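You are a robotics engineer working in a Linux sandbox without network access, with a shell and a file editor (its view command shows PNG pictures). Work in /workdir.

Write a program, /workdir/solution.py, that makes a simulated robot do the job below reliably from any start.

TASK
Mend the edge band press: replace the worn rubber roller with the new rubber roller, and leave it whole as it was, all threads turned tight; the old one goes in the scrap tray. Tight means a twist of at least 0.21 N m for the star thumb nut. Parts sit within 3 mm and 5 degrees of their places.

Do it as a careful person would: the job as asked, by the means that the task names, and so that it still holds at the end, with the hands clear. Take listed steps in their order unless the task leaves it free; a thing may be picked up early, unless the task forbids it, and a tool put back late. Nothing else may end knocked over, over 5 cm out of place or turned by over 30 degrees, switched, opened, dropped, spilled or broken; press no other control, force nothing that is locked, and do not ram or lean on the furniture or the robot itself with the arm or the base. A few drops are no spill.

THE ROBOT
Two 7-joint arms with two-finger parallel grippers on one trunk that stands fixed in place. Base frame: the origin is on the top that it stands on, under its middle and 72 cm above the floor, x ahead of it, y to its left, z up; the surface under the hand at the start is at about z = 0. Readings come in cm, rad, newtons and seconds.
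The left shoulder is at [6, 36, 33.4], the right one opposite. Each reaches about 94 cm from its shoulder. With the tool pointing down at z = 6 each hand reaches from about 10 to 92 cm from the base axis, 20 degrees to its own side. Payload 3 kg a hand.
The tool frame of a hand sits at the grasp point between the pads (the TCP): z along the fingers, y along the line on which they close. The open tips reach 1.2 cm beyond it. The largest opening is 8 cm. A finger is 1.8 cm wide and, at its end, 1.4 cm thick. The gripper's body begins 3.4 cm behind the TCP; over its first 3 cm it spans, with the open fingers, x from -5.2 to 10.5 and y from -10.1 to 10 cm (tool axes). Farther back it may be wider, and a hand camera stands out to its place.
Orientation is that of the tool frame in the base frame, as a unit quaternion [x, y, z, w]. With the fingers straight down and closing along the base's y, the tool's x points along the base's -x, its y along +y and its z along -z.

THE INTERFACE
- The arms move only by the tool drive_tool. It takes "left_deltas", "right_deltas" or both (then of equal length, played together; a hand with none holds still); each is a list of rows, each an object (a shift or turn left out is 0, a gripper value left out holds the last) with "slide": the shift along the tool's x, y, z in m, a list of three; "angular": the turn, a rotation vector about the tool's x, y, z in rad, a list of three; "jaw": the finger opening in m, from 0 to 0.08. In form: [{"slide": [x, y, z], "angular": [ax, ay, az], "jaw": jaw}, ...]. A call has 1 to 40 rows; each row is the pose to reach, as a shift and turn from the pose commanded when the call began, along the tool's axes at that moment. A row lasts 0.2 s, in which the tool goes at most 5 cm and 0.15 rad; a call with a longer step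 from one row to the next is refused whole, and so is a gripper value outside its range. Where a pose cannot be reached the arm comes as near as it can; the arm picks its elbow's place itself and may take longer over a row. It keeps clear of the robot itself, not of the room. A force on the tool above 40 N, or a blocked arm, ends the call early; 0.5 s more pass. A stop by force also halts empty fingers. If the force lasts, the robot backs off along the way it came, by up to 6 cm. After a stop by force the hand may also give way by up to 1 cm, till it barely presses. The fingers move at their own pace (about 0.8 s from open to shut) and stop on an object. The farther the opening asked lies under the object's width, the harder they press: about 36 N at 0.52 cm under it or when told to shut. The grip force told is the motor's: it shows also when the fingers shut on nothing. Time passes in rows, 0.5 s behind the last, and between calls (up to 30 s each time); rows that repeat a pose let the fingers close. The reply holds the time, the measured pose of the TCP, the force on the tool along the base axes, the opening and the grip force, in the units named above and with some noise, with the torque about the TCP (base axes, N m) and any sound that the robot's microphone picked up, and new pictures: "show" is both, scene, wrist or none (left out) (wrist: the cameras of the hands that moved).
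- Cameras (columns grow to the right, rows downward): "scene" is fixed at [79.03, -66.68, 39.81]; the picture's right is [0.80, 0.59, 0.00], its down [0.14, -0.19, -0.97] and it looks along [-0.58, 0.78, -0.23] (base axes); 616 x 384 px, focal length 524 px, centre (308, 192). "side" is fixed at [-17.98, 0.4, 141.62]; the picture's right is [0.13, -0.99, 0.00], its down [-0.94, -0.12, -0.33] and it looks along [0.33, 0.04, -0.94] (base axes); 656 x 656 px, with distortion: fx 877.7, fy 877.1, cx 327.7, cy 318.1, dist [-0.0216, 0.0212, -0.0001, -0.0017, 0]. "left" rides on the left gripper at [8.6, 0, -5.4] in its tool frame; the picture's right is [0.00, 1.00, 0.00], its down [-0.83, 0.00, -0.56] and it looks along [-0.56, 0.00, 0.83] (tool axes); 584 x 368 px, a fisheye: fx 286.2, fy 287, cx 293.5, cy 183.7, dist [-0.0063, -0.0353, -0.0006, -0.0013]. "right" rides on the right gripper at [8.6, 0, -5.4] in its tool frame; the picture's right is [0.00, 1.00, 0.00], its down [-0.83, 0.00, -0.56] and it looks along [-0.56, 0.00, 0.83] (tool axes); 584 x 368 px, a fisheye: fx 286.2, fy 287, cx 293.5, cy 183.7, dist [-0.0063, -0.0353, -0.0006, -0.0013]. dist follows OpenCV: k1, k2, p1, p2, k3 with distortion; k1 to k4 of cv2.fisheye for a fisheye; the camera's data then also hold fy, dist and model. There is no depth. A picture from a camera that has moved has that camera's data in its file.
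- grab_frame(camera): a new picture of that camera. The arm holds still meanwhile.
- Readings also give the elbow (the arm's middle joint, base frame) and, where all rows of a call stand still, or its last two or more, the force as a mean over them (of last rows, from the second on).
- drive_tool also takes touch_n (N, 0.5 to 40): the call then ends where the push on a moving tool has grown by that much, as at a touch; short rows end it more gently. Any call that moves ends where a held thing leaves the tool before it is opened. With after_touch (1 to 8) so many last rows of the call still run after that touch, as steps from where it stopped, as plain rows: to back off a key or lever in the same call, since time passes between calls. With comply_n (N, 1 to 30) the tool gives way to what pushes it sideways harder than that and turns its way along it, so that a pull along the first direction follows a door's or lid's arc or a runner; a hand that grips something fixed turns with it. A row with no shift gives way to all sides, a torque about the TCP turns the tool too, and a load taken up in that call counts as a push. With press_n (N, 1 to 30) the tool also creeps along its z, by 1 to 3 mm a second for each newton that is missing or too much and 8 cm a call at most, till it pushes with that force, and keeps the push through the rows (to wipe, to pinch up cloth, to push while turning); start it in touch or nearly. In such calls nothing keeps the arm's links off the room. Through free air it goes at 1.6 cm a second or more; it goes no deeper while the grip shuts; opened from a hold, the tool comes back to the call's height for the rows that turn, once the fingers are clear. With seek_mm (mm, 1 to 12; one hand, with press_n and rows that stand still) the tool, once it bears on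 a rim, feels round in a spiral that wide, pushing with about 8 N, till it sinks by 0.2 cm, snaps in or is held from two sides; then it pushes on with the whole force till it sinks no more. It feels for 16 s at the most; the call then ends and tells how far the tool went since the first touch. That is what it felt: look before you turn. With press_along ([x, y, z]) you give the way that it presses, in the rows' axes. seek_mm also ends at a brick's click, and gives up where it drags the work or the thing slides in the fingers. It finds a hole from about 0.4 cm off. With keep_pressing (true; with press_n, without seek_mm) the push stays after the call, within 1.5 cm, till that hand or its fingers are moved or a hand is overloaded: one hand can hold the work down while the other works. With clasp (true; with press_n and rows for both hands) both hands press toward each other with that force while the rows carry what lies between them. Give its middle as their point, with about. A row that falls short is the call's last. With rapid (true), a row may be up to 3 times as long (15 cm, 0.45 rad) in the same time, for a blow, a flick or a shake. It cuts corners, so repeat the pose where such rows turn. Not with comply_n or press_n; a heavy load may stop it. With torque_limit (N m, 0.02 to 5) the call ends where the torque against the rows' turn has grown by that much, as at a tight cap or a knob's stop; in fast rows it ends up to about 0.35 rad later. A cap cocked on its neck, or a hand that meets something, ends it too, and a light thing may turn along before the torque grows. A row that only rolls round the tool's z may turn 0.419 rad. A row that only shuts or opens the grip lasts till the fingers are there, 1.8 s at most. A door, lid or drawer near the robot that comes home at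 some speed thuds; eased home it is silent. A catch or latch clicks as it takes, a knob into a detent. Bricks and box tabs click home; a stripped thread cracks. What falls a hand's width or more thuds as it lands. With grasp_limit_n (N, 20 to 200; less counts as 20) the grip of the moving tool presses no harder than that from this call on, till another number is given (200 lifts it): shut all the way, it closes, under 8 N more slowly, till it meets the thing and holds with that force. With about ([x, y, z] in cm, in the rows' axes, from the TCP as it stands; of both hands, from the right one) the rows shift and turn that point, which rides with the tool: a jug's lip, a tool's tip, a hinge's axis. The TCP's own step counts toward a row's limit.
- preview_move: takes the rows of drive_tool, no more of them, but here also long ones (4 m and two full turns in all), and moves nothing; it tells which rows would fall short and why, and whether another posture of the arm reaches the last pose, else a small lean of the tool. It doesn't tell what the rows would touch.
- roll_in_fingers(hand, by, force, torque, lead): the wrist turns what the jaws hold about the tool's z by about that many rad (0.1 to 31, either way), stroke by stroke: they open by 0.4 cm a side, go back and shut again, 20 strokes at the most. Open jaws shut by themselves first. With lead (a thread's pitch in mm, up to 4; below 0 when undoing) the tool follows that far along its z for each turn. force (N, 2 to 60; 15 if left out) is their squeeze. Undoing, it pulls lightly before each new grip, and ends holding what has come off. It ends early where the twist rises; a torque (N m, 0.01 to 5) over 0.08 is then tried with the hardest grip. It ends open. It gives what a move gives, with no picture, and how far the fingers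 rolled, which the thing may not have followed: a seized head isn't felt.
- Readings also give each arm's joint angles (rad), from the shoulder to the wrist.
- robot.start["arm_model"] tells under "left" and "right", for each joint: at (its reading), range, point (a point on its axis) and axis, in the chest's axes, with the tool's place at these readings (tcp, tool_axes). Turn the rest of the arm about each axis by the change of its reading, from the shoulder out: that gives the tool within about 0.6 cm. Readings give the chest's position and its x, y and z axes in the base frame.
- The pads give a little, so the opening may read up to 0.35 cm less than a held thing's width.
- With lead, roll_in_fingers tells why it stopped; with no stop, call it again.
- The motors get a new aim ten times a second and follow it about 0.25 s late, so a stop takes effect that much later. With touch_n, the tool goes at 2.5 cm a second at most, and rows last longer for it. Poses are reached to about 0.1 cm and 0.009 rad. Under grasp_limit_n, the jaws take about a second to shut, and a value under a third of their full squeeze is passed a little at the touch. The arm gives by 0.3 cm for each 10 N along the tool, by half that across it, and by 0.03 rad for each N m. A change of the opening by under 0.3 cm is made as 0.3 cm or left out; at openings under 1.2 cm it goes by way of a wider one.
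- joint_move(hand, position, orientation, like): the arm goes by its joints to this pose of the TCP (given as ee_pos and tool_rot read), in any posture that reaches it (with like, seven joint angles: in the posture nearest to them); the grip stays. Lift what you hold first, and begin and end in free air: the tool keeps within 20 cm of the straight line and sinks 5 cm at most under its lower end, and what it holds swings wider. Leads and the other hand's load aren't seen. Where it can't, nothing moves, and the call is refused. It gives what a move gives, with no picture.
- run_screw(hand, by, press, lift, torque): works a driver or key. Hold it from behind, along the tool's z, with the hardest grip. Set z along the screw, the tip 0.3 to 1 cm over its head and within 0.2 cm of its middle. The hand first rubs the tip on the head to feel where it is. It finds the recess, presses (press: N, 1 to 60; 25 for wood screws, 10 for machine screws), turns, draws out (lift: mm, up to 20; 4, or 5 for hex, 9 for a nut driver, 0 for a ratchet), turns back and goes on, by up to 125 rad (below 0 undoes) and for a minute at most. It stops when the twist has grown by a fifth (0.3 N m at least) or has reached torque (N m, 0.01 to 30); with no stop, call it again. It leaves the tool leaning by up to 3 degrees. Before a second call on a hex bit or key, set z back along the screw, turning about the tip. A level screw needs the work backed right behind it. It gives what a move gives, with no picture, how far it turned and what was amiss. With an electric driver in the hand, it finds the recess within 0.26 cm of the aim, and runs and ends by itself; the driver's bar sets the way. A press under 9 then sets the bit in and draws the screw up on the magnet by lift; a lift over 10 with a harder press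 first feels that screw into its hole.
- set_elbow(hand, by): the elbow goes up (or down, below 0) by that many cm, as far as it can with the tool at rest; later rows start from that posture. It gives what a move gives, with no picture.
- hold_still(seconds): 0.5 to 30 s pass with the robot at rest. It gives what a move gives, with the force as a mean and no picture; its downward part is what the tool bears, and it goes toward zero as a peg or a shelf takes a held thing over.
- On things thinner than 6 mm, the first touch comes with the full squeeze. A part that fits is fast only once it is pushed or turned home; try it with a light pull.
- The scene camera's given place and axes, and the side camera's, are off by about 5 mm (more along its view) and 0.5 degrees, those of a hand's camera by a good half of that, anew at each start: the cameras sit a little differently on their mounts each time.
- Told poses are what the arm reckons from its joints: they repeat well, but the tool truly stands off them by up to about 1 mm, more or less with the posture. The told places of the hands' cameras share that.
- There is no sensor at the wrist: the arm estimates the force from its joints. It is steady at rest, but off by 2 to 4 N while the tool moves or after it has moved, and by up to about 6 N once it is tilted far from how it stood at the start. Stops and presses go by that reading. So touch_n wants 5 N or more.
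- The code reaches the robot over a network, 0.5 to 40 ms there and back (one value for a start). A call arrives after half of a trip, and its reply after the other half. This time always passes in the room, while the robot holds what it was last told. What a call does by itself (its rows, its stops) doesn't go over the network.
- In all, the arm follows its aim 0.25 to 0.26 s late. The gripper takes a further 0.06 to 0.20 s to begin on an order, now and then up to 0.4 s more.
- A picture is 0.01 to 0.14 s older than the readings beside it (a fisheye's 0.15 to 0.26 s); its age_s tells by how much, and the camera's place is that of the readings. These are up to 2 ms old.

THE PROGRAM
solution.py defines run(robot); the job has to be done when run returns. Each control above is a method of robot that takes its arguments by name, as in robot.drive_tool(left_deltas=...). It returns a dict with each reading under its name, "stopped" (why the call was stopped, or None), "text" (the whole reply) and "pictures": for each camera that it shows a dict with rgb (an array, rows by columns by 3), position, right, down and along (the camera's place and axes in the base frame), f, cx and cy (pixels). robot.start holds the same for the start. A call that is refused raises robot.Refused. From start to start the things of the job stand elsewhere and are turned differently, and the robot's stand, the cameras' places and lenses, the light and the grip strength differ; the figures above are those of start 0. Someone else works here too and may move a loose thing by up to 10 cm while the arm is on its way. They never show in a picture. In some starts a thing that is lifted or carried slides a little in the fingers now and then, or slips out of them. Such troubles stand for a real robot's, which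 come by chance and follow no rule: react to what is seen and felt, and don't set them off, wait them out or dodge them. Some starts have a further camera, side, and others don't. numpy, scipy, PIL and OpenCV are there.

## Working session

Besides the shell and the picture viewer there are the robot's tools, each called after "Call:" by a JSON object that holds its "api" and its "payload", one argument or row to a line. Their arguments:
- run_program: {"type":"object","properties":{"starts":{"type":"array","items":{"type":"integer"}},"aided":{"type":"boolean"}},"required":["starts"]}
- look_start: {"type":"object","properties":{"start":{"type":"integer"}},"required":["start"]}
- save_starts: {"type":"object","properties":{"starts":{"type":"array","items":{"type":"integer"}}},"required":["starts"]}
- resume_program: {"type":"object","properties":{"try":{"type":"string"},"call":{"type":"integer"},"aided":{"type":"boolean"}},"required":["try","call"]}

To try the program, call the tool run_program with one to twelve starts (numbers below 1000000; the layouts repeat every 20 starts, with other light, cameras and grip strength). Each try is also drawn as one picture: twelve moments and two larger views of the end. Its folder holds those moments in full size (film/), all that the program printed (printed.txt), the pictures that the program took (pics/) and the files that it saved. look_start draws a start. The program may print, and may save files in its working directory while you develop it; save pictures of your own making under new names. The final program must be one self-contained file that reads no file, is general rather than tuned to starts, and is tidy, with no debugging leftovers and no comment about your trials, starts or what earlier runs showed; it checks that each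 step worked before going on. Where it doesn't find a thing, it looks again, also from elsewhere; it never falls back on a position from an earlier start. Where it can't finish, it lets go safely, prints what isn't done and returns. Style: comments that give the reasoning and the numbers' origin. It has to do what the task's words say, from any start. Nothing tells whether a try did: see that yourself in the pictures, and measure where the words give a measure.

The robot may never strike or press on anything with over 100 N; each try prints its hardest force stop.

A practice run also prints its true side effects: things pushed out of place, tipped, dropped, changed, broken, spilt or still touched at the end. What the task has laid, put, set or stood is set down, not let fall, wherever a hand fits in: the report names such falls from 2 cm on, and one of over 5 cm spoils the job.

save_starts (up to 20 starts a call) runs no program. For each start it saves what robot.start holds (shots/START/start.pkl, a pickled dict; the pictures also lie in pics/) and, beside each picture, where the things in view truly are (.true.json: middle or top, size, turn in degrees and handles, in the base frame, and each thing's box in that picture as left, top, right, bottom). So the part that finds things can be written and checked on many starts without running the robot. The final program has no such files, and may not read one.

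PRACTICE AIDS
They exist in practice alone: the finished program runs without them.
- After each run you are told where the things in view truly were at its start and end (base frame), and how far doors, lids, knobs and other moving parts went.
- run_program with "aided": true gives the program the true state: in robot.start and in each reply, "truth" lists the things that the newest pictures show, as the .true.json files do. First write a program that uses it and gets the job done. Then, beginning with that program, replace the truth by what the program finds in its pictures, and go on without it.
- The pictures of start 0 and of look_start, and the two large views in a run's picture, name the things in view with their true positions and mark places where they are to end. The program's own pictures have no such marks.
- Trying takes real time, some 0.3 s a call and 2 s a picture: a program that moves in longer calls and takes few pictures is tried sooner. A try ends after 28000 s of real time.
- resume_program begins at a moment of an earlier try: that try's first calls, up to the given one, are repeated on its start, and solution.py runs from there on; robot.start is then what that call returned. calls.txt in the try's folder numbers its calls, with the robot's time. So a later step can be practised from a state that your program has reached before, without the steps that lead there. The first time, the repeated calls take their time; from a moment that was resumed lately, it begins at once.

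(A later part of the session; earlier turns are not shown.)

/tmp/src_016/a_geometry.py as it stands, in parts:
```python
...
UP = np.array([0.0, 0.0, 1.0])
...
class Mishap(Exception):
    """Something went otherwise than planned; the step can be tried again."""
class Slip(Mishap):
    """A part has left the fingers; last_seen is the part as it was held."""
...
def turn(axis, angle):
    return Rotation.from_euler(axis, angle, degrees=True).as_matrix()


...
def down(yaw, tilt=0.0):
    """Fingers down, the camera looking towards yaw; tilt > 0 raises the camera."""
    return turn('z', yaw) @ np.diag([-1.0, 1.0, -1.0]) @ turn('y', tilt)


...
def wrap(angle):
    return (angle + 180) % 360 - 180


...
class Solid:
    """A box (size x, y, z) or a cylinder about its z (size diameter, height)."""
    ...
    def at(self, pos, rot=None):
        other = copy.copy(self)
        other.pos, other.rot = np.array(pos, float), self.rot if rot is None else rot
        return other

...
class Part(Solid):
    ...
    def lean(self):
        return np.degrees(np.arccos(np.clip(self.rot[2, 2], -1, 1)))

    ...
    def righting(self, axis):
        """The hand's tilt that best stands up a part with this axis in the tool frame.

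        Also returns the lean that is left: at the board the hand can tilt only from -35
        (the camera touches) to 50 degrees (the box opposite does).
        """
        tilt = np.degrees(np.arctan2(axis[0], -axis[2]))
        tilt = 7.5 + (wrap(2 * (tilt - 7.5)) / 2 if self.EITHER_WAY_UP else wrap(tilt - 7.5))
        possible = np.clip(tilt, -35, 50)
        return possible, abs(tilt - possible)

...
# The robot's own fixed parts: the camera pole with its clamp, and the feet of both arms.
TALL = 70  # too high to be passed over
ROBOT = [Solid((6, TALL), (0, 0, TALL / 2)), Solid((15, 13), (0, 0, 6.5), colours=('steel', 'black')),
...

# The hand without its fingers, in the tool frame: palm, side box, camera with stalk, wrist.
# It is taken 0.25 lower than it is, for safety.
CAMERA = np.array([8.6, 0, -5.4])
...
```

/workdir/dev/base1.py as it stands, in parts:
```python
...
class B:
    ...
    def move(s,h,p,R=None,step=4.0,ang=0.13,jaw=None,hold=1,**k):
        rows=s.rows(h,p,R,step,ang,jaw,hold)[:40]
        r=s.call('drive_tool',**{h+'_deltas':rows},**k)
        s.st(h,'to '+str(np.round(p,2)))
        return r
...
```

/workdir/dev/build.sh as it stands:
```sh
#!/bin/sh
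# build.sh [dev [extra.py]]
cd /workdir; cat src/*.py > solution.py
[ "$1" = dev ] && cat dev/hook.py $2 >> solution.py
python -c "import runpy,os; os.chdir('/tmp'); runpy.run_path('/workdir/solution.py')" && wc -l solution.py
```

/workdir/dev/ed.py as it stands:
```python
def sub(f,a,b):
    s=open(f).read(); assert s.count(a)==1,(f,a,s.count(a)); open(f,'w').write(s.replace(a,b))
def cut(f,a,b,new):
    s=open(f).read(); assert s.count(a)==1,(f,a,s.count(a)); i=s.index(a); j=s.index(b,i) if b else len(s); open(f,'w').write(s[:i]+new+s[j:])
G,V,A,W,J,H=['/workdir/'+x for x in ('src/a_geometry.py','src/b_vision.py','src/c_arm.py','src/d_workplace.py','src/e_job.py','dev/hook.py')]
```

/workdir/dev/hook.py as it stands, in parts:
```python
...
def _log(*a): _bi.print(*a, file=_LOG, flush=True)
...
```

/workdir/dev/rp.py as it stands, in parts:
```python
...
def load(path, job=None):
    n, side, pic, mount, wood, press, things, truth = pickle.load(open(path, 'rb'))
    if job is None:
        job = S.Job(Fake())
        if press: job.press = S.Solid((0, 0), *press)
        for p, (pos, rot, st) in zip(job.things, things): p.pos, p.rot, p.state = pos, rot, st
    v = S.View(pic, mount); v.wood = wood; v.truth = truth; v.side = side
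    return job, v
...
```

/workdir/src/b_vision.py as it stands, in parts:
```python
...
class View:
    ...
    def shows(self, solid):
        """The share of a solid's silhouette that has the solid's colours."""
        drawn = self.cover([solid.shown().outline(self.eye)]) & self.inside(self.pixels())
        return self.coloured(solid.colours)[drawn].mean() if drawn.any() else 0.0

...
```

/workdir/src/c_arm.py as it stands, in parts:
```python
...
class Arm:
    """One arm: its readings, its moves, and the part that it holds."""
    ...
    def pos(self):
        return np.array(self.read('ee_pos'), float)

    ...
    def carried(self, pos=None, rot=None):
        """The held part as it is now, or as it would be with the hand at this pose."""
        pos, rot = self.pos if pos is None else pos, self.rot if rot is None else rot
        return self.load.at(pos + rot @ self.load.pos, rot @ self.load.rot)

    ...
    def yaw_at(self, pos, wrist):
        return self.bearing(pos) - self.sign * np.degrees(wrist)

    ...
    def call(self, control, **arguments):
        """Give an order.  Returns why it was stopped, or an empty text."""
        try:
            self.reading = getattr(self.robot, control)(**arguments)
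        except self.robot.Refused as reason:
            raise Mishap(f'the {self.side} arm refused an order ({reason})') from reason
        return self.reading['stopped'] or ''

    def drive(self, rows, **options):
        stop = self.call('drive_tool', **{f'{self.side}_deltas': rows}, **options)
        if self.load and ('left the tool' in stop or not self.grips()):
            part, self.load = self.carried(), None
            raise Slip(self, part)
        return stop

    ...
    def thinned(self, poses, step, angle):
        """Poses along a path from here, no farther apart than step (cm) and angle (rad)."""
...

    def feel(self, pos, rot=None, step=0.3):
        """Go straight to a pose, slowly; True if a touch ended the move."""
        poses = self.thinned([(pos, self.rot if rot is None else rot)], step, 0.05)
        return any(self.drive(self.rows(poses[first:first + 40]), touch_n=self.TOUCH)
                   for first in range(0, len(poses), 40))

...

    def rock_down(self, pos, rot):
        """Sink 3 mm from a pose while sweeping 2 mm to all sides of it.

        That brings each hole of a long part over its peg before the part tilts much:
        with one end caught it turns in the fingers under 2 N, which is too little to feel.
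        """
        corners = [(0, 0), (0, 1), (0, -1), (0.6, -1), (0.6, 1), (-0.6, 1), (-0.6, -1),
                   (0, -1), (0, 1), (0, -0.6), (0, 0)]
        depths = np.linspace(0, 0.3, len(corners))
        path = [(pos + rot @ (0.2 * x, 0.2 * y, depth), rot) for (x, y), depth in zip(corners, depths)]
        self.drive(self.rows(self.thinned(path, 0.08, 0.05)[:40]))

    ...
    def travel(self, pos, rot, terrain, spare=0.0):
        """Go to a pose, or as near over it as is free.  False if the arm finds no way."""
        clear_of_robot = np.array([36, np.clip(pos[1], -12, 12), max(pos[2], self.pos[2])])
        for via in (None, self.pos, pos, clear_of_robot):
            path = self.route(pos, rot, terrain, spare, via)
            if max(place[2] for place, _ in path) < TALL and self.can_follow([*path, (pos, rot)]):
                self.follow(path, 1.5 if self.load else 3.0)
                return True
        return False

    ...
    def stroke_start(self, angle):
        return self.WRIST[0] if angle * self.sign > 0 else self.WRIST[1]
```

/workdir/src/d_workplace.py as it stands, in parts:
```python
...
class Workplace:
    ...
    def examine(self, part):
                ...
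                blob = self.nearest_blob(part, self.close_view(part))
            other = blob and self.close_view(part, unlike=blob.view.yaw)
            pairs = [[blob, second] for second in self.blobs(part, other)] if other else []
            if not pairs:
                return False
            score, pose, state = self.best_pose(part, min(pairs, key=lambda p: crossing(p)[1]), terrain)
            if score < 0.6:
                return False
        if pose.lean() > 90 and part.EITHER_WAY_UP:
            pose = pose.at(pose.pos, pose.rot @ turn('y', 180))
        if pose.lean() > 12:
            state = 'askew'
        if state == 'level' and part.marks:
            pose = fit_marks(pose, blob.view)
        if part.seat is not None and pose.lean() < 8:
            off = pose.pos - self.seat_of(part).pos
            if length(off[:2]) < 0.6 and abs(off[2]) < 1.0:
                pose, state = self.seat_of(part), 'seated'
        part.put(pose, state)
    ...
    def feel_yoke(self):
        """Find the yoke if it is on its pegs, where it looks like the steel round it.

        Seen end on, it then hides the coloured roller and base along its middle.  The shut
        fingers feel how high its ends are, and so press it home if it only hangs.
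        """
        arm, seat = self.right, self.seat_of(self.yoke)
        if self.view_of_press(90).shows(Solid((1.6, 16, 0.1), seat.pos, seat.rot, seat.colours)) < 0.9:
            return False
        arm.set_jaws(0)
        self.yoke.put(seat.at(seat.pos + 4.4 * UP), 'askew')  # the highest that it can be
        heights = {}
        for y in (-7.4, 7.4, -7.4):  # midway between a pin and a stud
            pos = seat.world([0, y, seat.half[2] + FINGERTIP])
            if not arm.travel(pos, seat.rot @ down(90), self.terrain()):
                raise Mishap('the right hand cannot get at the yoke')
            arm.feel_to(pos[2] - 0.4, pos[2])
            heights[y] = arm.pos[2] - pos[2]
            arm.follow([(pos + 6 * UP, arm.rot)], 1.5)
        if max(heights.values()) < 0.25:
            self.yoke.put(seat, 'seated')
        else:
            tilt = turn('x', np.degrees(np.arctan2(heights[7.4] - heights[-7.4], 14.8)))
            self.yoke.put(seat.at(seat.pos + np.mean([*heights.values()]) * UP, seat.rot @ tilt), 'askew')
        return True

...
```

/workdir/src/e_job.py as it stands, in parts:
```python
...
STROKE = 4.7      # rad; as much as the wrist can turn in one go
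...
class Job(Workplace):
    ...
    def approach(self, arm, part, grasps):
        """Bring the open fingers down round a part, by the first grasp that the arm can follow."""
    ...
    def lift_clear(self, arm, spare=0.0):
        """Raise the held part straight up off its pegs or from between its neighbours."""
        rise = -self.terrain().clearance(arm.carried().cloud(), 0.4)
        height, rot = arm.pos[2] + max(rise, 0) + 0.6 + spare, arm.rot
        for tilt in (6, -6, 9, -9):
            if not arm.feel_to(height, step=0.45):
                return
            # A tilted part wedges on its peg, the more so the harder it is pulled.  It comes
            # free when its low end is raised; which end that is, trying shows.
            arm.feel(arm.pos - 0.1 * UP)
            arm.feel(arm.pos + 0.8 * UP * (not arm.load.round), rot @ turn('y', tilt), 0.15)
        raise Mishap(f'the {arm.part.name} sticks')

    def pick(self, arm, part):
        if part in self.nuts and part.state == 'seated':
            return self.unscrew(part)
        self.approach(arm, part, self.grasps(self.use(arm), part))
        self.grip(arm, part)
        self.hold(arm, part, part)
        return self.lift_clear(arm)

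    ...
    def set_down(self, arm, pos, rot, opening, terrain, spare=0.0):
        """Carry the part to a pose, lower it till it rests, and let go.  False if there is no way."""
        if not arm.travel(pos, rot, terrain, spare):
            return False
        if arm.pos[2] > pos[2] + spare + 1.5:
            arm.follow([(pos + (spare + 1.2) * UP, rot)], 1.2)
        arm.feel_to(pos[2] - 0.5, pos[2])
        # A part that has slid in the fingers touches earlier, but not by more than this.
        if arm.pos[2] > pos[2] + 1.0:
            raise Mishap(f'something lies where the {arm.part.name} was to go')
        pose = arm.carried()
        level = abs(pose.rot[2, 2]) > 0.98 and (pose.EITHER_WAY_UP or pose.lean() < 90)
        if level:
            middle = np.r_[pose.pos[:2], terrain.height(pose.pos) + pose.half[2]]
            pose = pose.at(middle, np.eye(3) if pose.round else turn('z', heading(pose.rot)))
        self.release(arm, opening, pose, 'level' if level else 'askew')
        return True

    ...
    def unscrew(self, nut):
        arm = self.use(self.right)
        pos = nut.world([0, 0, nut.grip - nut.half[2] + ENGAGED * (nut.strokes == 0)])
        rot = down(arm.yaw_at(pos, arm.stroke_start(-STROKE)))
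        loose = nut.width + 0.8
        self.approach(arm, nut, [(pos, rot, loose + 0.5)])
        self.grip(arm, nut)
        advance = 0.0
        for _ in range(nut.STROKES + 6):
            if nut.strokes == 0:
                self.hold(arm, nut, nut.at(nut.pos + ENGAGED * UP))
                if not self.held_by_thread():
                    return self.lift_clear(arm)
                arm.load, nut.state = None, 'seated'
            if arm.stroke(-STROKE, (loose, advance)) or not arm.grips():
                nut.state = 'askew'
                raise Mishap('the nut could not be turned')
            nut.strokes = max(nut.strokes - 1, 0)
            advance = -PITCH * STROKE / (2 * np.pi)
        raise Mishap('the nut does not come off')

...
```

View /workdir/pics/t.png

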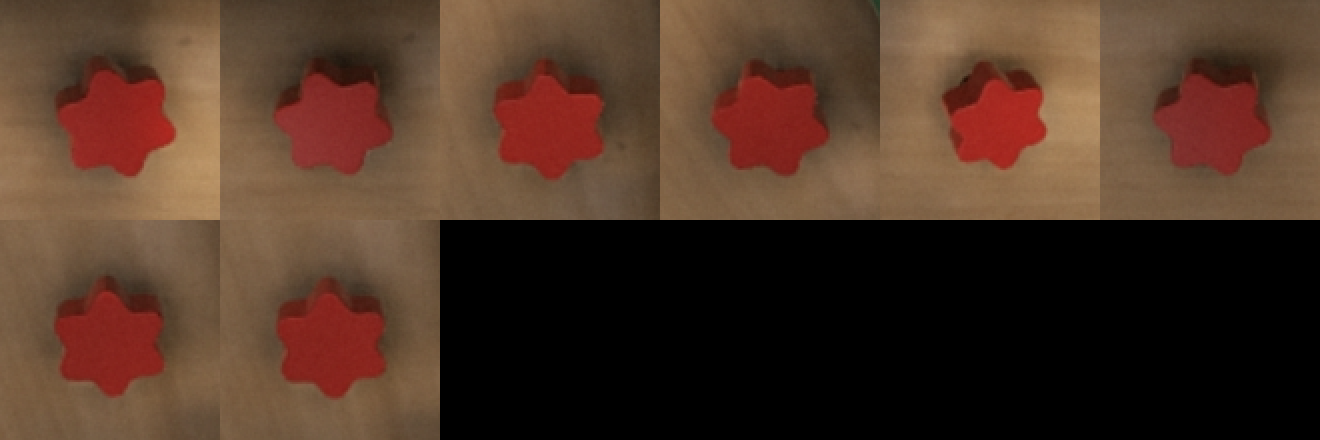

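```bash
cd /workdir; cat > /tmp/e.py <<'E'
import sys; sys.path.insert(0,'dev')
from ed import *
cut(G,'''TALL = 70 ''','''
# The hand without''','''TALL, CEILING = 100, 60  # too high to be passed over, and the highest that a path may go
ROBOT = [Solid((6, TALL), (0, 0, TALL / 2)), Solid((15, 13), (0, 0, 6.5), colours=('steel', 'black')),
         Solid((10, TALL), (6, 36, TALL / 2)), Solid((10, TALL), (6, -36, TALL / 2)),
         Solid((17, 14), (6, 36, 7)), Solid((17, 14), (6, -36, 7))]
''')
sub(A,"for place, _ in path) < TALL and","for place, _ in path) < CEILING and")
sub(G,"""        tilt = np.degrees(np.arctan2(axis[0], -axis[2]))
        tilt = 7.5 + (wrap(2 * (tilt - 7.5)) / 2 if self.EITHER_WAY_UP else wrap(tilt - 7.5))
""","""        tilt = 7.5 + wrap(np.degrees(np.arctan2(axis[0], -axis[2])) - 7.5)
""")
sub(W,"""        if pose.lean() > 90 and part.EITHER_WAY_UP:
            pose = pose.at(pose.pos, pose.rot @ turn('y', 180))
""","""        # Of two like ends the higher counts as the top.  If the part lies, it is the end that
        # did before, or else the one away from the press, as after toppling off the board.
        top = 10 * UP + (2 * part.rot[:, 2] + (pose.pos - self.press.pos) / 50) * (1, 1, 0)
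        if part.EITHER_WAY_UP and pose.rot[:, 2] @ top < 0:
            pose = pose.at(pose.pos, pose.rot @ turn('y', 180))
""")
cut(A,"    def feel(self, pos","    def rock_down",'''    def feel(self, pos, rot=None, step=0.3, force=TOUCH):
        """Go straight to a pose, slowly; True if a touch ended the move."""
        poses = self.thinned([(pos, self.rot if rot is None else rot)], step, 0.05)
        return any(self.drive(self.rows(poses[first:first + 40]), touch_n=force)
                   for first in range(0, len(poses), 40))

    def feel_to(self, z, expected=None, step=0.3, force=TOUCH):
        """Go straight up or down to height z; True if something is in the way.

        The force reading now and then feigns a touch, so one that comes unexpected
        counts only if the hand stops at the same height again.
        """
        aim, rot, last = np.r_[self.pos[:2], z], self.rot, np.inf
        while self.feel(aim, rot, step, force):
            height = self.pos[2]
            if abs(height - last) < 0.15 or (expected is not None and abs(height - expected) < 0.2):
                return True
            last, step = height, min(step, 0.2)
        return False

    def land(self, z):
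        """Sink till something bears, which should be at height z; the last of it at half speed."""
        return self.feel_to(z + 0.35) or self.feel_to(z - 0.45, z, 0.15)

''')
sub(J,"        arm.feel_to(pos[2] - 0.5, pos[2])\n","        arm.land(pos[2])\n")
sub(J,"        arm.feel_to(pos[2] - 0.4, pos[2])\n","        arm.land(pos[2])\n")
sub(W,"            arm.feel_to(pos[2] - 0.4, pos[2])\n","            arm.land(pos[2])\n")
cut(J,"        for tilt in (6, -6, 9, -9):","    def pick(",'''        # A bore that rubs on its pin takes a firmer pull than a touch.
        if not arm.feel_to(height, step=0.45) or not arm.feel_to(height, step=0.2, force=2 * arm.TOUCH):
            return
        # A tilted long part wedges on its pegs, the more so the harder it is pulled.  It comes
        # free when its low end is raised; which end that is, trying shows.
        for tilt in () if arm.load.round else (6, -6, 9, -9):
            arm.feel(arm.pos - 0.1 * UP)
            arm.feel(arm.pos + 0.8 * UP, rot @ turn('y', tilt), 0.15)
            if not arm.feel_to(height):
                return
        raise Mishap(f'the {arm.part.name} sticks')

''')
sub(J,'''        rot = down(arm.yaw_at(pos, arm.stroke_start(-STROKE)))
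        loose = nut.width + 0.8
        self.approach(arm, nut, [(pos, rot, loose + 0.5)])
''','''        loose = nut.width + 0.8
        wrists = arm.stroke_start(-STROKE) - np.arange(4)
        self.approach(arm, nut, [(pos, down(arm.yaw_at(pos, wrist)), loose + 0.5) for wrist in wrists])
''')
E
python /tmp/e.py
cat > dev/exp_drop.py <<'E'

# practice: let the load fall at a random moment of some carries
_follow = Arm.follow
def _extra(px, J):
    global _rng
    _rng = np.random.default_rng(int(abs(px.start['right_ee_pos'][0] * 100 + px.start['left_ee_pos'][1] * 1000)) + SEED)
_count = {}
def follow(self, poses, step):
    if self.load and len(poses) > 3 and self.part.name in DROP and _count.get(id(self.part), 0) < MOST and _rng.random() < CHANCE:
        _count[id(self.part)] = _count.get(id(self.part), 0) + 1
        poses = self.thinned(poses, step, 0.13)[:38]
        k = _rng.integers(1, len(poses) + 1)
        rows = self.rows(poses[:k + 2]); rows[max(0, min(k, len(rows)) - 1)]['jaw'] = (self.load.width + 0.6) / 100
        self.call('drive_tool', **{f'{self.side}_deltas': rows + rows[-1:]})
        part, self.load = self.carried(), None
        self.opening = part.width + 0.6
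        _log('DROP', part.name, np.round(part.pos, 1))
        raise Slip(self, part)
    return _follow(self, poses, step)
Arm.follow = follow
DROP, MOST, CHANCE, SEED = ('star nut', 'finger guard', 'spacer sleeve', 'yoke', 'brass collar', 'worn roller', 'new roller'), 1, 0.45, 0
E
dev/build.sh dev dev/exp_drop.py
```

```text
1766 solution.py
```

Call:
{"api": "run_program", "payload": {
  "starts": [26,29,27,34,35,36,38,20],
  "aided": true
}}

```text
start 26: the program ran to its end; ended at 543 s after 282 calls; force stops 0; side effects: none; picture: runs/020_start26/film.png
truly, at the start (base frame, cm): steel roller middle [22.9, 23.0, 6.8], turned -90.0 degrees; steel roller middle [22.9, 13.0, 6.8], turned -90.0 degrees; new rubber roller middle [15.1, 1.4, 3.8], turned 167.0 degrees; brass collar middle [22.9, 18.0, 8.8], turned -90.0 degrees; roller yoke middle [22.9, 18.0, 9.8], turned -90.0 degrees; spacer sleeve middle [22.9, 8.2, 11.1], turned -90.0 degrees; finger guard middle [22.9, 18.0, 12.3], turned -90.0 degrees; star thumb nut middle [22.9, 27.8, 13.6], turned -90.0 degrees; star thumb nut middle [22.9, 8.2, 13.6], turned -90.0 degrees; worn rubber roller middle [22.9, 18.0, 6.2], turned -90.0 degrees; scrap top [27.2, -7.4, 2.2], turned 51.0 degrees; lid middle [76.0, 16.0, 23.6], turned 70.0 degrees; hinge leaflet middle [59.4, -4.5, 13.3], turned -90.0 degrees; press leaflet middle [59.4, 40.5, 13.3], turned -90.0 degrees; white spirit bottle middle [76.0, 16.0, 12.2], turned 70.0 degrees; press job board middle [31.9, 18.0, 1.9], turned -90.0 degrees
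truly, at the end (base frame, cm): steel roller middle [22.9, 23.0, 6.8], turned -90.0 degrees; steel roller middle [22.9, 13.0, 6.8], turned -90.0 degrees; new rubber roller middle [15.1, 1.4, 3.8], turned 167.0 degrees; brass collar middle [22.9, 18.0, 8.8], turned -90.0 degrees; roller yoke middle [22.9, 18.0, 9.8], turned -90.0 degrees; spacer sleeve middle [22.8, 27.8, 11.1], turned -90.0 degrees; spacer sleeve middle [22.8, 8.2, 11.1], turned -90.0 degrees; finger guard middle [31.1, 18.0, 2.1], turned -90.0 degrees; star thumb nut middle [37.5, -2.9, 2.9], turned 144.0 degrees; star thumb nut middle [33.3, 0.1, 2.9], turned 121.0 degrees; worn rubber roller middle [22.9, 18.0, 6.2], turned -90.0 degrees; scrap top [27.2, -7.4, 2.2], turned 51.0 degrees; lid middle [76.0, 16.0, 23.6], turned 70.0 degrees
12 messages; last: Stopped, as a step failed 10 times.  Not done: finger guard taken off, spacer sleeve taken off, spacer sleeve taken off, yoke taken off, brass collar

start 29: the program ran to its end; ended at 1200 s after 656 calls; force stops 0; side effects: none; picture: runs/020_start29/film.png
truly, at the start (base frame, cm): steel roller middle [22.9, 23.0, 6.8], turned -90.0 degrees; steel roller middle [22.9, 13.0, 6.8], turned -90.0 degrees; new rubber roller middle [27.5, -2.9, 3.8], turned -19.0 degrees; brass collar middle [22.9, 18.0, 8.8], turned -90.0 degrees; roller yoke middle [22.9, 18.0, 9.8], turned -90.0 degrees; spacer sleeve middle [22.9, 27.8, 11.1], turned -90.0 degrees; spacer sleeve middle [22.9, 8.2, 11.1], turned -90.0 degrees; finger guard middle [22.9, 18.0, 12.3], turned -90.0 degrees; star thumb nut middle [22.9, 27.8, 13.6], turned -90.0 degrees; star thumb nut middle [22.9, 8.2, 13.6], turned -90.0 degrees; worn rubber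 roller middle [22.9, 18.0, 6.2], turned -90.0 degrees; scrap top [23.9, -14.0, 2.2], turned -90.0 degrees; hinge leaflet middle [59.4, -4.5, 13.3], turned -90.0 degrees; lid middle [76.0, 16.0, 23.6], turned 70.0 degrees; press leaflet middle [59.4, 40.5, 13.3], turned -90.0 degrees; white spirit bottle middle [76.0, 16.0, 12.2], turned 70.0 degrees
truly, at the end (base frame, cm): steel roller middle [22.8, 23.0, 6.8], turned -90.0 degrees; steel roller middle [22.9, 13.0, 6.8], turned -90.0 degrees; new rubber roller middle [22.8, 18.0, 6.2], turned -38.0 degrees; brass collar middle [22.8, 18.0, 8.8], turned 8.0 degrees; roller yoke middle [22.8, 18.0, 9.8], turned -90.0 degrees; spacer sleeve middle [22.8, 27.8, 11.1], turned -119.0 degrees; spacer sleeve middle [22.8, 8.2, 11.1], turned -61.0 degrees; finger guard middle [22.8, 18.0, 12.3], turned -90.0 degrees; star thumb nut middle [22.8, 27.8, 13.6], turned -58.0 degrees; star thumb nut middle [22.9, 8.2, 13.6], turned -24.0 degrees; worn rubber roller middle [23.7, -13.9, 4.2], turned -51.0 degrees; scrap top [23.9, -14.0, 2.2], turned -90.0 degrees; lid middle [76.0, 16.0, 23.6], turned 70.0 degrees
5 messages; last: The press is mended, and the worn roller is in the scrap tray.

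start 27: the program ran to its end; ended at 352 s after 205 calls; force stops 0; side effects: none; picture: runs/020_start27/film.png
truly, at the start (base frame, cm): steel roller middle [27.9, 8.0, 6.8], turned -90.0 degrees; steel roller middle [27.9, -2.0, 6.8], turned -90.0 degrees; new rubber roller middle [15.2, -18.4, 2.2], turned 94.0 degrees; brass collar middle [27.9, 3.0, 8.8], turned -90.0 degrees; roller yoke middle [27.9, 3.0, 9.8], turned -90.0 degrees; spacer sleeve middle [27.9, 12.8, 11.1], turned -90.0 degrees; spacer sleeve middle [27.9, -6.8, 11.1], turned -90.0 degrees; finger guard middle [27.9, 3.0, 12.3], turned -90.0 degrees; star thumb nut middle [27.9, 12.8, 13.6], turned -90.0 degrees; star thumb nut middle [27.9, -6.8, 13.6], turned -90.0 degrees; worn rubber roller middle [27.9, 3.0, 6.2], turned -90.0 degrees; scrap top [29.9, -21.3, 2.2], turned 6.0 degrees; press leaflet middle [64.4, 25.5, 13.3], turned -90.0 degrees; lid middle [81.0, 1.0, 23.6], turned 70.0 degrees; hinge leaflet middle [64.4, -19.5, 13.3], turned -90.0 degrees; white spirit bottle middle [81.0, 1.0, 12.2], turned 70.0 degrees
truly, at the end (base frame, cm): steel roller middle [27.9, 8.0, 6.8], turned -90.0 degrees; steel roller middle [27.9, -2.0, 6.8], turned -90.0 degrees; new rubber roller middle [30.9, -13.4, 4.0], turned 87.0 degrees; brass collar middle [27.9, 3.0, 8.8], turned -90.0 degrees; roller yoke middle [27.9, 3.0, 9.8], turned -90.0 degrees; spacer sleeve middle [27.9, 12.8, 11.1], turned -90.0 degrees; spacer sleeve middle [27.9, -6.8, 11.1], turned -90.0 degrees; finger guard middle [27.9, 3.0, 12.3], turned -90.0 degrees; star thumb nut middle [27.9, 12.8, 13.6], turned -90.0 degrees; star thumb nut middle [27.9, -6.8, 13.6], turned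 -90.0 degrees; worn rubber roller middle [27.9, 3.0, 6.2], turned -90.0 degrees; scrap top [29.9, -21.3, 2.2], turned 6.0 degrees
11 messages; last: Stopped, as a step failed 10 times.  Not done: new roller made ready, star nut taken off, star nut taken off, finger guard taken off, spacer sleeve ta

start 34: the program ran to its end; ended at 248 s after 154 calls; force stops 0; side effects: none; picture: runs/020_start34/film.png
truly, at the start (base frame, cm): steel roller middle [27.9, 18.0, 6.8], turned -90.0 degrees; steel roller middle [27.9, 8.0, 6.8], turned -90.0 degrees; new rubber roller middle [28.2, -3.7, 3.8], turned -73.0 degrees; brass collar middle [27.9, 13.0, 8.8], turned -90.0 degrees; roller yoke middle [27.9, 13.0, 9.8], turned -90.0 degrees; spacer sleeve middle [27.9, 22.8, 11.1], turned -90.0 degrees; spacer sleeve middle [27.9, 3.2, 11.1], turned -90.0 degrees; finger guard middle [27.9, 13.0, 12.3], turned -90.0 degrees; star thumb nut middle [27.9, 22.8, 13.6], turned -90.0 degrees; star thumb nut middle [27.9, 3.2, 13.6], turned -90.0 degrees; worn rubber roller middle [27.9, 13.0, 6.2], turned -90.0 degrees; scrap top [28.9, -19.0, 2.2], turned -90.0 degrees; lid middle [81.0, 11.0, 23.6], turned 70.0 degrees; hinge leaflet middle [64.4, -9.5, 13.3], turned -90.0 degrees; white spirit bottle middle [81.0, 11.0, 12.2], turned 70.0 degrees; press leaflet middle [64.7, 37.4, 13.3], turned -90.0 degrees
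truly, at the end (base frame, cm): steel roller middle [27.9, 18.0, 6.8], turned -90.0 degrees; steel roller middle [27.9, 8.0, 6.8], turned -90.0 degrees; new rubber roller middle [28.2, -3.7, 3.8], turned -73.0 degrees; brass collar middle [27.9, 13.0, 8.8], turned -90.0 degrees; roller yoke middle [27.9, 13.0, 9.8], turned -90.0 degrees; spacer sleeve middle [27.9, 22.8, 11.1], turned -90.0 degrees; spacer sleeve middle [27.9, 3.2, 11.1], turned -90.0 degrees; finger guard middle [27.9, 13.0, 12.3], turned -90.0 degrees; star thumb nut middle [27.9, 22.8, 13.6], turned -90.0 degrees; star thumb nut middle [27.9, 3.2, 13.6], turned -90.0 degrees; worn rubber roller middle [27.9, 13.0, 6.2], turned -90.0 degrees; scrap top [28.9, -19.0, 2.2], turned -90.0 degrees
truly, parts that move: clamp screw turns from 0 (shut) to 1080 (open) degrees: 0 at the start, 0 to 0 on the way, 0 at the end
11 messages; last: Stopped, as a step failed 10 times.  Not done: new roller made ready, star nut taken off, star nut taken off, finger guard taken off, spacer sleeve ta

start 35: the program ran to its end; ended at 729 s after 436 calls; force stops 0; side effects: none; picture: runs/020_start35/film.png
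truly, at the start (base frame, cm): steel roller middle [27.9, 18.0, 6.8], turned -90.0 degrees; steel roller middle [27.9, 8.0, 6.8], turned -90.0 degrees; new rubber roller middle [36.3, -3.7, 3.8], turned -101.0 degrees; brass collar middle [27.9, 13.0, 8.8], turned -90.0 degrees; roller yoke middle [27.9, 13.0, 9.8], turned -90.0 degrees; spacer sleeve middle [27.9, 22.8, 11.1], turned -90.0 degrees; spacer sleeve middle [27.9, 3.2, 11.1], turned -90.0 degrees; finger guard middle [27.9, 13.0, 12.3], turned -90.0 degrees; star thumb nut middle [27.9, 22.8, 13.6], turned -90.0 degrees; star thumb nut middle [27.9, 3.2, 13.6], turned -90.0 degrees; worn rubber roller middle [27.9, 13.0, 6.2], turned -90.0 degrees; scrap top [28.9, -19.0, 2.2], turned -90.0 degrees; hinge leaflet middle [64.4, -9.5, 13.3], turned -90.0 degrees; lid middle [81.0, 11.0, 23.6], turned 70.0 degrees; press leaflet middle [64.4, 35.5, 13.3], turned -90.0 degrees; white spirit bottle middle [81.0, 11.0, 12.2], turned 70.0 degrees
truly, at the end (base frame, cm): steel roller middle [27.9, 18.0, 6.8], turned -90.0 degrees; steel roller middle [27.9, 8.0, 6.8], turned -90.0 degrees; new rubber roller middle [36.3, -3.7, 3.8], turned -101.0 degrees; brass collar middle [27.9, 13.0, 8.8], turned -90.0 degrees; roller yoke middle [27.9, 13.0, 9.8], turned -90.0 degrees; spacer sleeve middle [27.9, 22.8, 11.1], turned -90.0 degrees; spacer sleeve middle [27.9, 3.2, 11.1], turned -90.0 degrees; finger guard middle [35.7, 12.5, 2.1], turned -90.0 degrees; star thumb nut middle [42.0, -4.0, 2.9], turned 39.0 degrees; star thumb nut middle [42.1, -9.2, 2.9], turned 68.0 degrees; worn rubber roller middle [27.9, 13.0, 6.2], turned -90.0 degrees; scrap top [28.9, -19.0, 2.2], turned -90.0 degrees
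13 messages; last: Stopped, as a step failed 10 times.  Not done: finger guard taken off, spacer sleeve taken off, spacer sleeve taken off, yoke taken off, brass collar

start 36: the program ran to its end; ended at 595 s after 345 calls; force stops 0; side effects: none; picture: runs/020_start36/film.png
truly, at the start (base frame, cm): steel roller middle [27.9, 18.0, 6.8], turned -90.0 degrees; steel roller middle [27.9, 8.0, 6.8], turned -90.0 degrees; new rubber roller middle [30.6, -5.4, 3.8], turned 41.0 degrees; brass collar middle [27.9, 13.0, 8.8], turned -90.0 degrees; roller yoke middle [27.9, 13.0, 9.8], turned -90.0 degrees; spacer sleeve middle [27.9, 22.8, 11.1], turned -90.0 degrees; spacer sleeve middle [27.9, 3.2, 11.1], turned -90.0 degrees; finger guard middle [27.9, 13.0, 12.3], turned -90.0 degrees; star thumb nut middle [27.9, 22.8, 13.6], turned -90.0 degrees; star thumb nut middle [27.9, 3.2, 13.6], turned -90.0 degrees; worn rubber roller middle [27.9, 13.0, 6.2], turned -90.0 degrees; scrap top [28.9, -19.0, 2.2], turned -90.0 degrees; lid middle [81.0, 11.0, 23.6], turned 70.0 degrees; hinge leaflet middle [64.4, -9.5, 13.3], turned -90.0 degrees; press leaflet middle [64.4, 35.5, 13.3], turned -90.0 degrees; white spirit bottle middle [81.0, 11.0, 12.2], turned 70.0 degrees
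truly, at the end (base frame, cm): steel roller middle [27.9, 18.0, 6.8], turned -90.0 degrees; steel roller middle [27.9, 8.0, 6.8], turned -90.0 degrees; new rubber roller middle [30.6, -5.4, 3.8], turned 41.0 degrees; brass collar middle [27.9, 13.0, 8.8], turned -90.0 degrees; roller yoke middle [36.9, 13.0, 2.2], turned -88.0 degrees; spacer sleeve middle [35.9, -9.0, 2.7], turned -87.0 degrees; spacer sleeve middle [39.9, -8.9, 2.7], turned 0.0 degrees; finger guard middle [47.8, 13.1, 2.1], turned -90.0 degrees; star thumb nut middle [42.7, -5.0, 2.9], turned 114.0 degrees; star thumb nut middle [37.9, -4.9, 2.9], turned 126.0 degrees; worn rubber roller middle [27.9, 13.0, 6.2], turned -90.0 degrees; scrap top [28.9, -19.0, 2.2], turned -90.0 degrees
truly, parts that move: clamp screw turns from 0 (shut) to 1080 (open) degrees: 0 at the start, 0 to 0 on the way, 0 at the end
12 messages; last: Stopped, as a step failed 10 times.  Not done: yoke taken off, brass collar taken off, worn roller put in the scrap tray, new roller put on, brass col

start 38: the program ran to its end; ended at 256 s after 154 calls; force stops 0; side effects: none; picture: runs/020_start38/film.png
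truly, at the start (base frame, cm): steel roller middle [27.9, 18.0, 6.8], turned -90.0 degrees; steel roller middle [27.9, 8.0, 6.8], turned -90.0 degrees; new rubber roller middle [27.8, -3.2, 3.8], turned 88.0 degrees; brass collar middle [27.9, 13.0, 8.8], turned -90.0 degrees; roller yoke middle [27.9, 13.0, 9.8], turned -90.0 degrees; finger guard middle [27.9, 13.0, 12.3], turned -90.0 degrees; star thumb nut middle [27.9, 22.8, 13.6], turned -90.0 degrees; star thumb nut middle [27.9, 3.2, 13.6], turned -90.0 degrees; worn rubber roller middle [27.9, 13.0, 6.2], turned -90.0 degrees; scrap top [28.9, -19.0, 2.2], turned -90.0 degrees; lid middle [81.0, 11.0, 23.6], turned 70.0 degrees; hinge leaflet middle [64.4, -9.5, 13.3], turned -90.0 degrees; press leaflet middle [64.4, 35.5, 13.3], turned -90.0 degrees; white spirit bottle middle [81.0, 11.0, 12.2], turned 70.0 degrees
truly, at the end (base frame, cm): steel roller middle [27.9, 18.0, 6.8], turned -90.0 degrees; steel roller middle [27.9, 8.0, 6.8], turned -90.0 degrees; new rubber roller middle [27.8, -3.2, 3.8], turned 88.0 degrees; brass collar middle [27.9, 13.0, 8.8], turned -90.0 degrees; roller yoke middle [27.9, 13.0, 9.8], turned -90.0 degrees; spacer sleeve middle [27.9, 3.2, 11.1], turned -90.0 degrees; finger guard middle [27.9, 13.0, 12.3], turned -90.0 degrees; star thumb nut middle [27.9, 22.8, 13.6], turned -90.0 degrees; star thumb nut middle [27.9, 3.2, 13.6], turned -90.0 degrees; worn rubber roller middle [27.9, 13.0, 6.2], turned -90.0 degrees; scrap top [28.9, -19.0, 2.2], turned -90.0 degrees
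11 messages; last: Stopped, as a step failed 10 times.  Not done: new roller made ready, star nut taken off, star nut taken off, finger guard taken off, spacer sleeve ta

start 20: the program ran to its end; ended at 570 s after 304 calls; force stops 0; side effects: none; picture: runs/020_start20/film.png
truly, at the start (base frame, cm): steel roller middle [22.9, 13.0, 6.8], turned -90.0 degrees; steel roller middle [22.9, 3.0, 6.8], turned -90.0 degrees; new rubber roller middle [15.7, -11.3, 3.8], turned 124.0 degrees; brass collar middle [22.9, 8.0, 8.8], turned -90.0 degrees; roller yoke middle [22.9, 8.0, 9.8], turned -90.0 degrees; spacer sleeve middle [22.9, 17.8, 11.1], turned -90.0 degrees; spacer sleeve middle [22.9, -1.8, 11.1], turned -90.0 degrees; finger guard middle [22.9, 8.0, 12.3], turned -90.0 degrees; star thumb nut middle [22.9, 17.8, 13.6], turned -90.0 degrees; star thumb nut middle [22.9, -1.8, 13.6], turned -90.0 degrees; worn rubber roller middle [22.9, 8.0, 6.2], turned -90.0 degrees; scrap top [23.9, -24.0, 2.2], turned -90.0 degrees; hinge leaflet middle [59.4, -14.5, 13.3], turned -90.0 degrees; press leaflet middle [59.4, 30.5, 13.3], turned -90.0 degrees; lid middle [76.0, 6.0, 23.6], turned 70.0 degrees; press job board middle [31.9, 8.0, 1.9], turned -90.0 degrees
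truly, at the end (base frame, cm): steel roller middle [22.9, 13.0, 6.8], turned -90.0 degrees; steel roller middle [22.9, 3.0, 6.8], turned -90.0 degrees; new rubber roller middle [32.5, -10.1, 3.8], turned 124.0 degrees; brass collar middle [22.9, 8.0, 8.8], turned -90.0 degrees; roller yoke middle [22.9, 8.0, 9.8], turned -90.0 degrees; spacer sleeve middle [22.9, 17.8, 11.1], turned -90.0 degrees; spacer sleeve middle [22.9, -1.8, 11.1], turned -90.0 degrees; finger guard middle [31.2, 8.1, 2.1], turned -89.0 degrees; star thumb nut middle [33.0, -16.1, 2.9], turned -15.0 degrees; star thumb nut middle [38.1, -12.0, 2.9], turned 131.0 degrees; worn rubber roller middle [22.9, 8.0, 6.2], turned -90.0 degrees; scrap top [23.9, -24.0, 2.2], turned -90.0 degrees
12 messages; last: Stopped, as a step failed 10 times.  Not done: finger guard taken off, spacer sleeve taken off, spacer sleeve taken off, yoke taken off, brass collar
```

```bash
cd /workdir; for s in 26 27 34 35 36 38 20 29; do echo == $s; grep -E "^(DROP|SAY|EXAM)" runs/020_start$s/log.txt | sed -E "s/'err'.*//; s/Not done.*//" | cut -c1-135 | awk '/^EXAM/{e=$0; next} {if(e!=""&&n++<7)print e; e=""; print}' | uniq -c | awk '{k=substr($0,9,60)} !(seen[k]++>1)' | head -16; done
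```

```text
== 26
      1 EXAM new roller True level [15.01  1.4   3.8 ] lean 0 yaw -1.88 ('TRUE', [15.1, 1.4, 3.8], 0, 167.0, 
      1 DROP star nut [33.8  4.3  6.6]
      1 SAY Trying again, as the star nut slipped out of the fingers.
      1 EXAM star nut True level [33.02  5.81  2.85] lean 0 yaw -0.27 ('TRUE', [33.1, 5.7, 2.9], 0, 104.0, 
      1 DROP finger guard [33.8 18.   7.5]
      1 SAY Trying again, as the finger guard slipped out of the fingers.
      1 EXAM finger guard True level [31.01 18.03  2.05] lean 0 yaw 0.36 ('TRUE', [31.1, 18.0, 2.1], 0, -90.0, 
      1 SAY Trying again, as the right hand was stopped on its way.
      1 EXAM finger guard True level [30.99 18.07  2.05] lean 0 yaw 0.07 ('TRUE', [31.1, 18.0, 2.1], 0, -90.0, 
      1 SAY Trying again, as the left hand cannot get at the finger guard.
      1 EXAM finger guard True level [31.   18.    2.05] lean 0 yaw 0.21 ('TRUE', [31.1, 18.0, 2.1], 0, -90.0, 
      1 SAY Trying again, as the left hand cannot get at the finger guard.
      1 EXAM finger guard True level [31.02 18.02  2.05] lean 0 yaw 0.20 ('TRUE', [31.1, 18.0, 2.1], 0, -90.0, 
      1 EXAM finger guard True level [30.99 18.01  2.05] lean 0 yaw 0.21 ('TRUE', [31.1, 18.0, 2.1], 0, -90.0, 
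      1 SAY Stopped, as a step failed 10 times.  
== 27
      1 EXAM new roller True askew [ 15.37 -18.66   2.2 ] lean 90 yaw 4.07 ('TRUE', [15.2, -18.4, 2.2], 90, 94.0, 
      1 DROP new roller [ 34.2 -15.2  11.3]
      1 SAY Trying again, as the new roller slipped out of the fingers.
      1 EXAM new roller True askew [ 30.83 -13.38   4.  ] lean 90 yaw -2.40 ('TRUE', [30.9, -13.4, 4.0], 90, 87.0, 
      1 SAY Trying again, as the left hand cannot get at the new roller.
      1 EXAM new roller True askew [ 30.82 -13.33   4.  ] lean 90 yaw -1.15 ('TRUE', [30.9, -13.4, 4.0], 90, 87.0, 
      1 SAY Trying again, as the left hand cannot get at the new roller.
      1 EXAM new roller True askew [ 30.82 -13.34   4.  ] lean 90 yaw -1.34 ('TRUE', [30.9, -13.4, 4.0], 90, 87.0, 
      1 EXAM new roller True askew [ 30.83 -13.34   4.  ] lean 90 yaw -2.00 ('TRUE', [30.9, -13.4, 4.0], 90, 87.0, 
      1 EXAM new roller True askew [ 30.81 -13.33   4.  ] lean 90 yaw -1.46 ('TRUE', [30.9, -13.4, 4.0], 90, 87.0, 
      1 EXAM new roller True askew [ 30.82 -13.35   4.  ] lean 90 yaw -1.31 ('TRUE', [30.9, -13.4, 4.0], 90, 87.0, 
      1 SAY Stopped, as a step failed 10 times.  
== 34
      1 EXAM new roller True level [28.14 -3.72  3.8 ] lean 0 yaw 1.39 ('TRUE', [28.2, -3.7, 3.8], 0, -73.0, 
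      1 SAY Trying again, as the left hand cannot get at the new roller.
      1 EXAM new roller True level [28.11 -3.74  3.8 ] lean 0 yaw 1.13 ('TRUE', [28.2, -3.7, 3.8], 0, -73.0, 
      1 SAY Trying again, as the left hand cannot get at the new roller.
      1 EXAM new roller True level [28.12 -3.72  3.8 ] lean 0 yaw 0.04 ('TRUE', [28.2, -3.7, 3.8], 0, -73.0, 
      1 EXAM new roller True level [28.12 -3.74  3.8 ] lean 0 yaw 2.57 ('TRUE', [28.2, -3.7, 3.8], 0, -73.0, 
      1 EXAM new roller True level [28.11 -3.7   3.8 ] lean 0 yaw 0.82 ('TRUE', [28.2, -3.7, 3.8], 0, -73.0, 
      1 EXAM new roller True level [28.11 -3.75  3.8 ] lean 0 yaw 2.45 ('TRUE', [28.2, -3.7, 3.8], 0, -73.0, 
      1 EXAM new roller True level [28.1  -3.74  3.8 ] lean 0 yaw 0.97 ('TRUE', [28.2, -3.7, 3.8], 0, -73.0, 
      1 SAY Stopped, as a step failed 10 times.  
== 35
      1 EXAM new roller True level [36.32 -3.76  3.8 ] lean 0 yaw -2.22 ('TRUE', [36.3, -3.7, 3.8], 0, -101.0, 
      1 DROP star nut [40.6 -6.6  7.7]
      1 SAY Trying again, as the star nut slipped out of the fingers.
      1 EXAM star nut True askew [41.91 -9.4   2.04] lean 28 yaw 122.62 ('TRUE', [42.1, -9.2, 2.9], 180, 68.0, 
      1 DROP star nut [42.1 -4.   7.1]
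      1 SAY Trying again, as the star nut slipped out of the fingers.
      1 EXAM star nut True askew [41.9  -9.36  1.96] lean 26 yaw 57.81 ('TRUE', [42.1, -9.2, 2.9], 180, 68.0, 
      1 SAY Trying again, as the finger guard slipped out of the fingers.
      1 EXAM finger guard True askew [35.72 12.65  2.86] lean 15 yaw 0.02 ('TRUE', [35.7, 12.5, 2.1], 180, -90.0, 
      1 SAY Trying again, as the left hand cannot get at the finger guard.
      1 EXAM finger guard True level [34.85 13.49  2.05] lean 0 yaw -2.40 ('TRUE', [35.7, 12.5, 2.1], 180, -90.0, 
      1 SAY Trying again, as the left hand cannot get at the finger guard.
      1 EXAM finger guard True level [34.47 12.1   2.05] lean 0 yaw -1.08 ('TRUE', [35.7, 12.5, 2.1], 180, -90.0, 
      1 EXAM finger guard True level [34.58 12.85  2.05] lean 0 yaw 0.21 ('TRUE', [35.7, 12.5, 2.1], 180, -90.0, 
      1 SAY Stopped, as a step failed 10 times.  
== 36
      1 EXAM new roller True level [30.51 -5.39  3.8 ] lean 0 yaw 0.87 ('TRUE', [30.6, -5.4, 3.8], 0, 41.0, 
      1 DROP spacer sleeve [35.3 -6.6  8.3]
      1 SAY Trying again, as the spacer sleeve slipped out of the fingers.
      1 EXAM spacer sleeve True level [35.23 -5.7   2.7 ] lean 0 yaw 0.93 ('TRUE', [35.2, -5.7, 2.7], 0, -97.0, 
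      1 DROP yoke [35.3 13.   7.6]
      1 SAY Trying again, as the yoke slipped out of the fingers.
      1 EXAM yoke True level [36.85 12.98  2.2 ] lean 0 yaw 2.34 ('TRUE', [36.9, 13.0, 2.2], 180, -88.0, 
      1 SAY Trying again, as the left hand cannot get at the yoke.
      1 EXAM yoke True level [36.87 12.98  2.2 ] lean 0 yaw 2.35 ('TRUE', [36.9, 13.0, 2.2], 180, -88.0, 
      1 SAY Trying again, as the left hand cannot get at the yoke.
      1 EXAM yoke True level [36.87 12.98  2.2 ] lean 0 yaw 2.32 ('TRUE', [36.9, 13.0, 2.2], 180, -88.0, 
      1 EXAM yoke True level [36.89 12.97  2.2 ] lean 0 yaw 2.33 ('TRUE', [36.9, 13.0, 2.2], 180, -88.0, 
      1 EXAM yoke True level [36.86 12.97  2.2 ] lean 0 yaw 2.34 ('TRUE', [36.9, 13.0, 2.2], 180, -88.0, 
      1 SAY Stopped, as a step failed 10 times.  
== 38
      1 EXAM new roller True level [27.74 -3.3   3.8 ] lean 0 yaw -1.36 ('TRUE', [27.8, -3.2, 3.8], 0, 88.0, 
      1 SAY Trying again, as the left hand cannot get at the new roller.
      1 EXAM new roller True level [27.72 -3.32  3.8 ] lean 0 yaw -1.69 ('TRUE', [27.8, -3.2, 3.8], 0, 88.0, 
      1 SAY Trying again, as the left hand cannot get at the new roller.
      1 EXAM new roller True level [27.74 -3.32  3.8 ] lean 0 yaw -0.14 ('TRUE', [27.8, -3.2, 3.8], 0, 88.0, 
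      1 EXAM new roller True level [27.73 -3.29  3.8 ] lean 0 yaw -0.43 ('TRUE', [27.8, -3.2, 3.8], 0, 88.0, 
      1 EXAM new roller True level [27.73 -3.33  3.8 ] lean 0 yaw 1.63 ('TRUE', [27.8, -3.2, 3.8], 0, 88.0, 
      1 EXAM new roller True level [27.73 -3.29  3.8 ] lean 0 yaw -0.87 ('TRUE', [27.8, -3.2, 3.8], 0, 88.0, 
      1 EXAM new roller True level [27.72 -3.29  3.8 ] lean 0 yaw 0.50 ('TRUE', [27.8, -3.2, 3.8], 0, 88.0, 
      1 SAY Stopped, as a step failed 10 times.  
== 20
      1 EXAM new roller True level [ 15.71 -11.54   3.8 ] lean 0 yaw -0.32 ('TRUE', [15.7, -11.3, 3.8], 0, 124.0, 
      1 DROP new roller [ 33.  -10.1   4.7]
      1 SAY Trying again, as the new roller slipped out of the fingers.
      1 EXAM new roller True level [ 32.57 -10.19   3.8 ] lean 0 yaw 2.56 ('TRUE', [32.5, -10.1, 3.8], 0, 124.0, 
      1 DROP finger guard [28.5  7.9 12.8]
      1 SAY Trying again, as the finger guard slipped out of the fingers.
      1 EXAM finger guard True level [30.56  8.96  2.05] lean 0 yaw -0.79 ('TRUE', [31.2, 8.1, 2.1], 180, -89.0, 
      1 SAY Trying again, as the left hand cannot get at the finger guard.
      1 EXAM finger guard True level [29.95  9.3   2.05] lean 0 yaw 0.80 ('TRUE', [31.2, 8.1, 2.1], 180, -89.0, 
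      1 SAY Trying again, as the left hand cannot get at the finger guard.
      1 EXAM finger guard True level [30.56  8.75  2.05] lean 0 yaw -0.58 ('TRUE', [31.2, 8.1, 2.1], 180, -89.0, 
      1 EXAM finger guard True level [29.99  8.82  2.05] lean 0 yaw 0.23 ('TRUE', [31.2, 8.1, 2.1], 180, -89.0, 
      1 EXAM finger guard True level [30.48  8.89  2.05] lean 0 yaw -0.30 ('TRUE', [31.2, 8.1, 2.1], 180, -89.0, 
      1 SAY Stopped, as a step failed 10 times.  
== 29
      1 EXAM new roller True level [27.42 -2.9   3.8 ] lean 0 yaw -0.76 ('TRUE', [27.5, -2.9, 3.8], 0, -19.0, 
      1 DROP star nut [32.9  0.1  3.8]
      1 SAY Trying again, as the star nut slipped out of the fingers.
      1 EXAM star nut True level [3.294e+01 3.000e-02 2.850e+00] lean 0 yaw 6.85 ('TRUE', [33.0, 0.0, 2.9], 0, 97.0, 
      1 DROP spacer sleeve [28.8  2.2 11. ]
      1 SAY Trying again, as the spacer sleeve slipped out of the fingers.
      1 EXAM spacer sleeve True level [27.35  3.82  2.7 ] lean 0 yaw -4.91 ('TRUE', [27.4, 3.7, 2.7], 0, -63.0, 
      1 DROP brass collar [29.1  9.  10.8]
      1 SAY Trying again, as the brass collar slipped out of the fingers.
      1 EXAM scrap tray True level [ 23.65 -13.82   3.55] lean 0 yaw 0.02 ('TRUE', [23.9, -14.0, 3.6], 0, -90.0, 
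      1 DROP worn roller [30.6  0.3 10.2]
      1 SAY Trying again, as the worn roller slipped out of the fingers.
      1 EXAM worn roller True level [ 23.31 -13.76   4.2 ] lean 0 yaw -0.06 ('TRUE', [23.7, -13.9, 4.2], 0, -51.0, 
      1 SAY The press is mended, and the worn roller is in the scrap tray.
```

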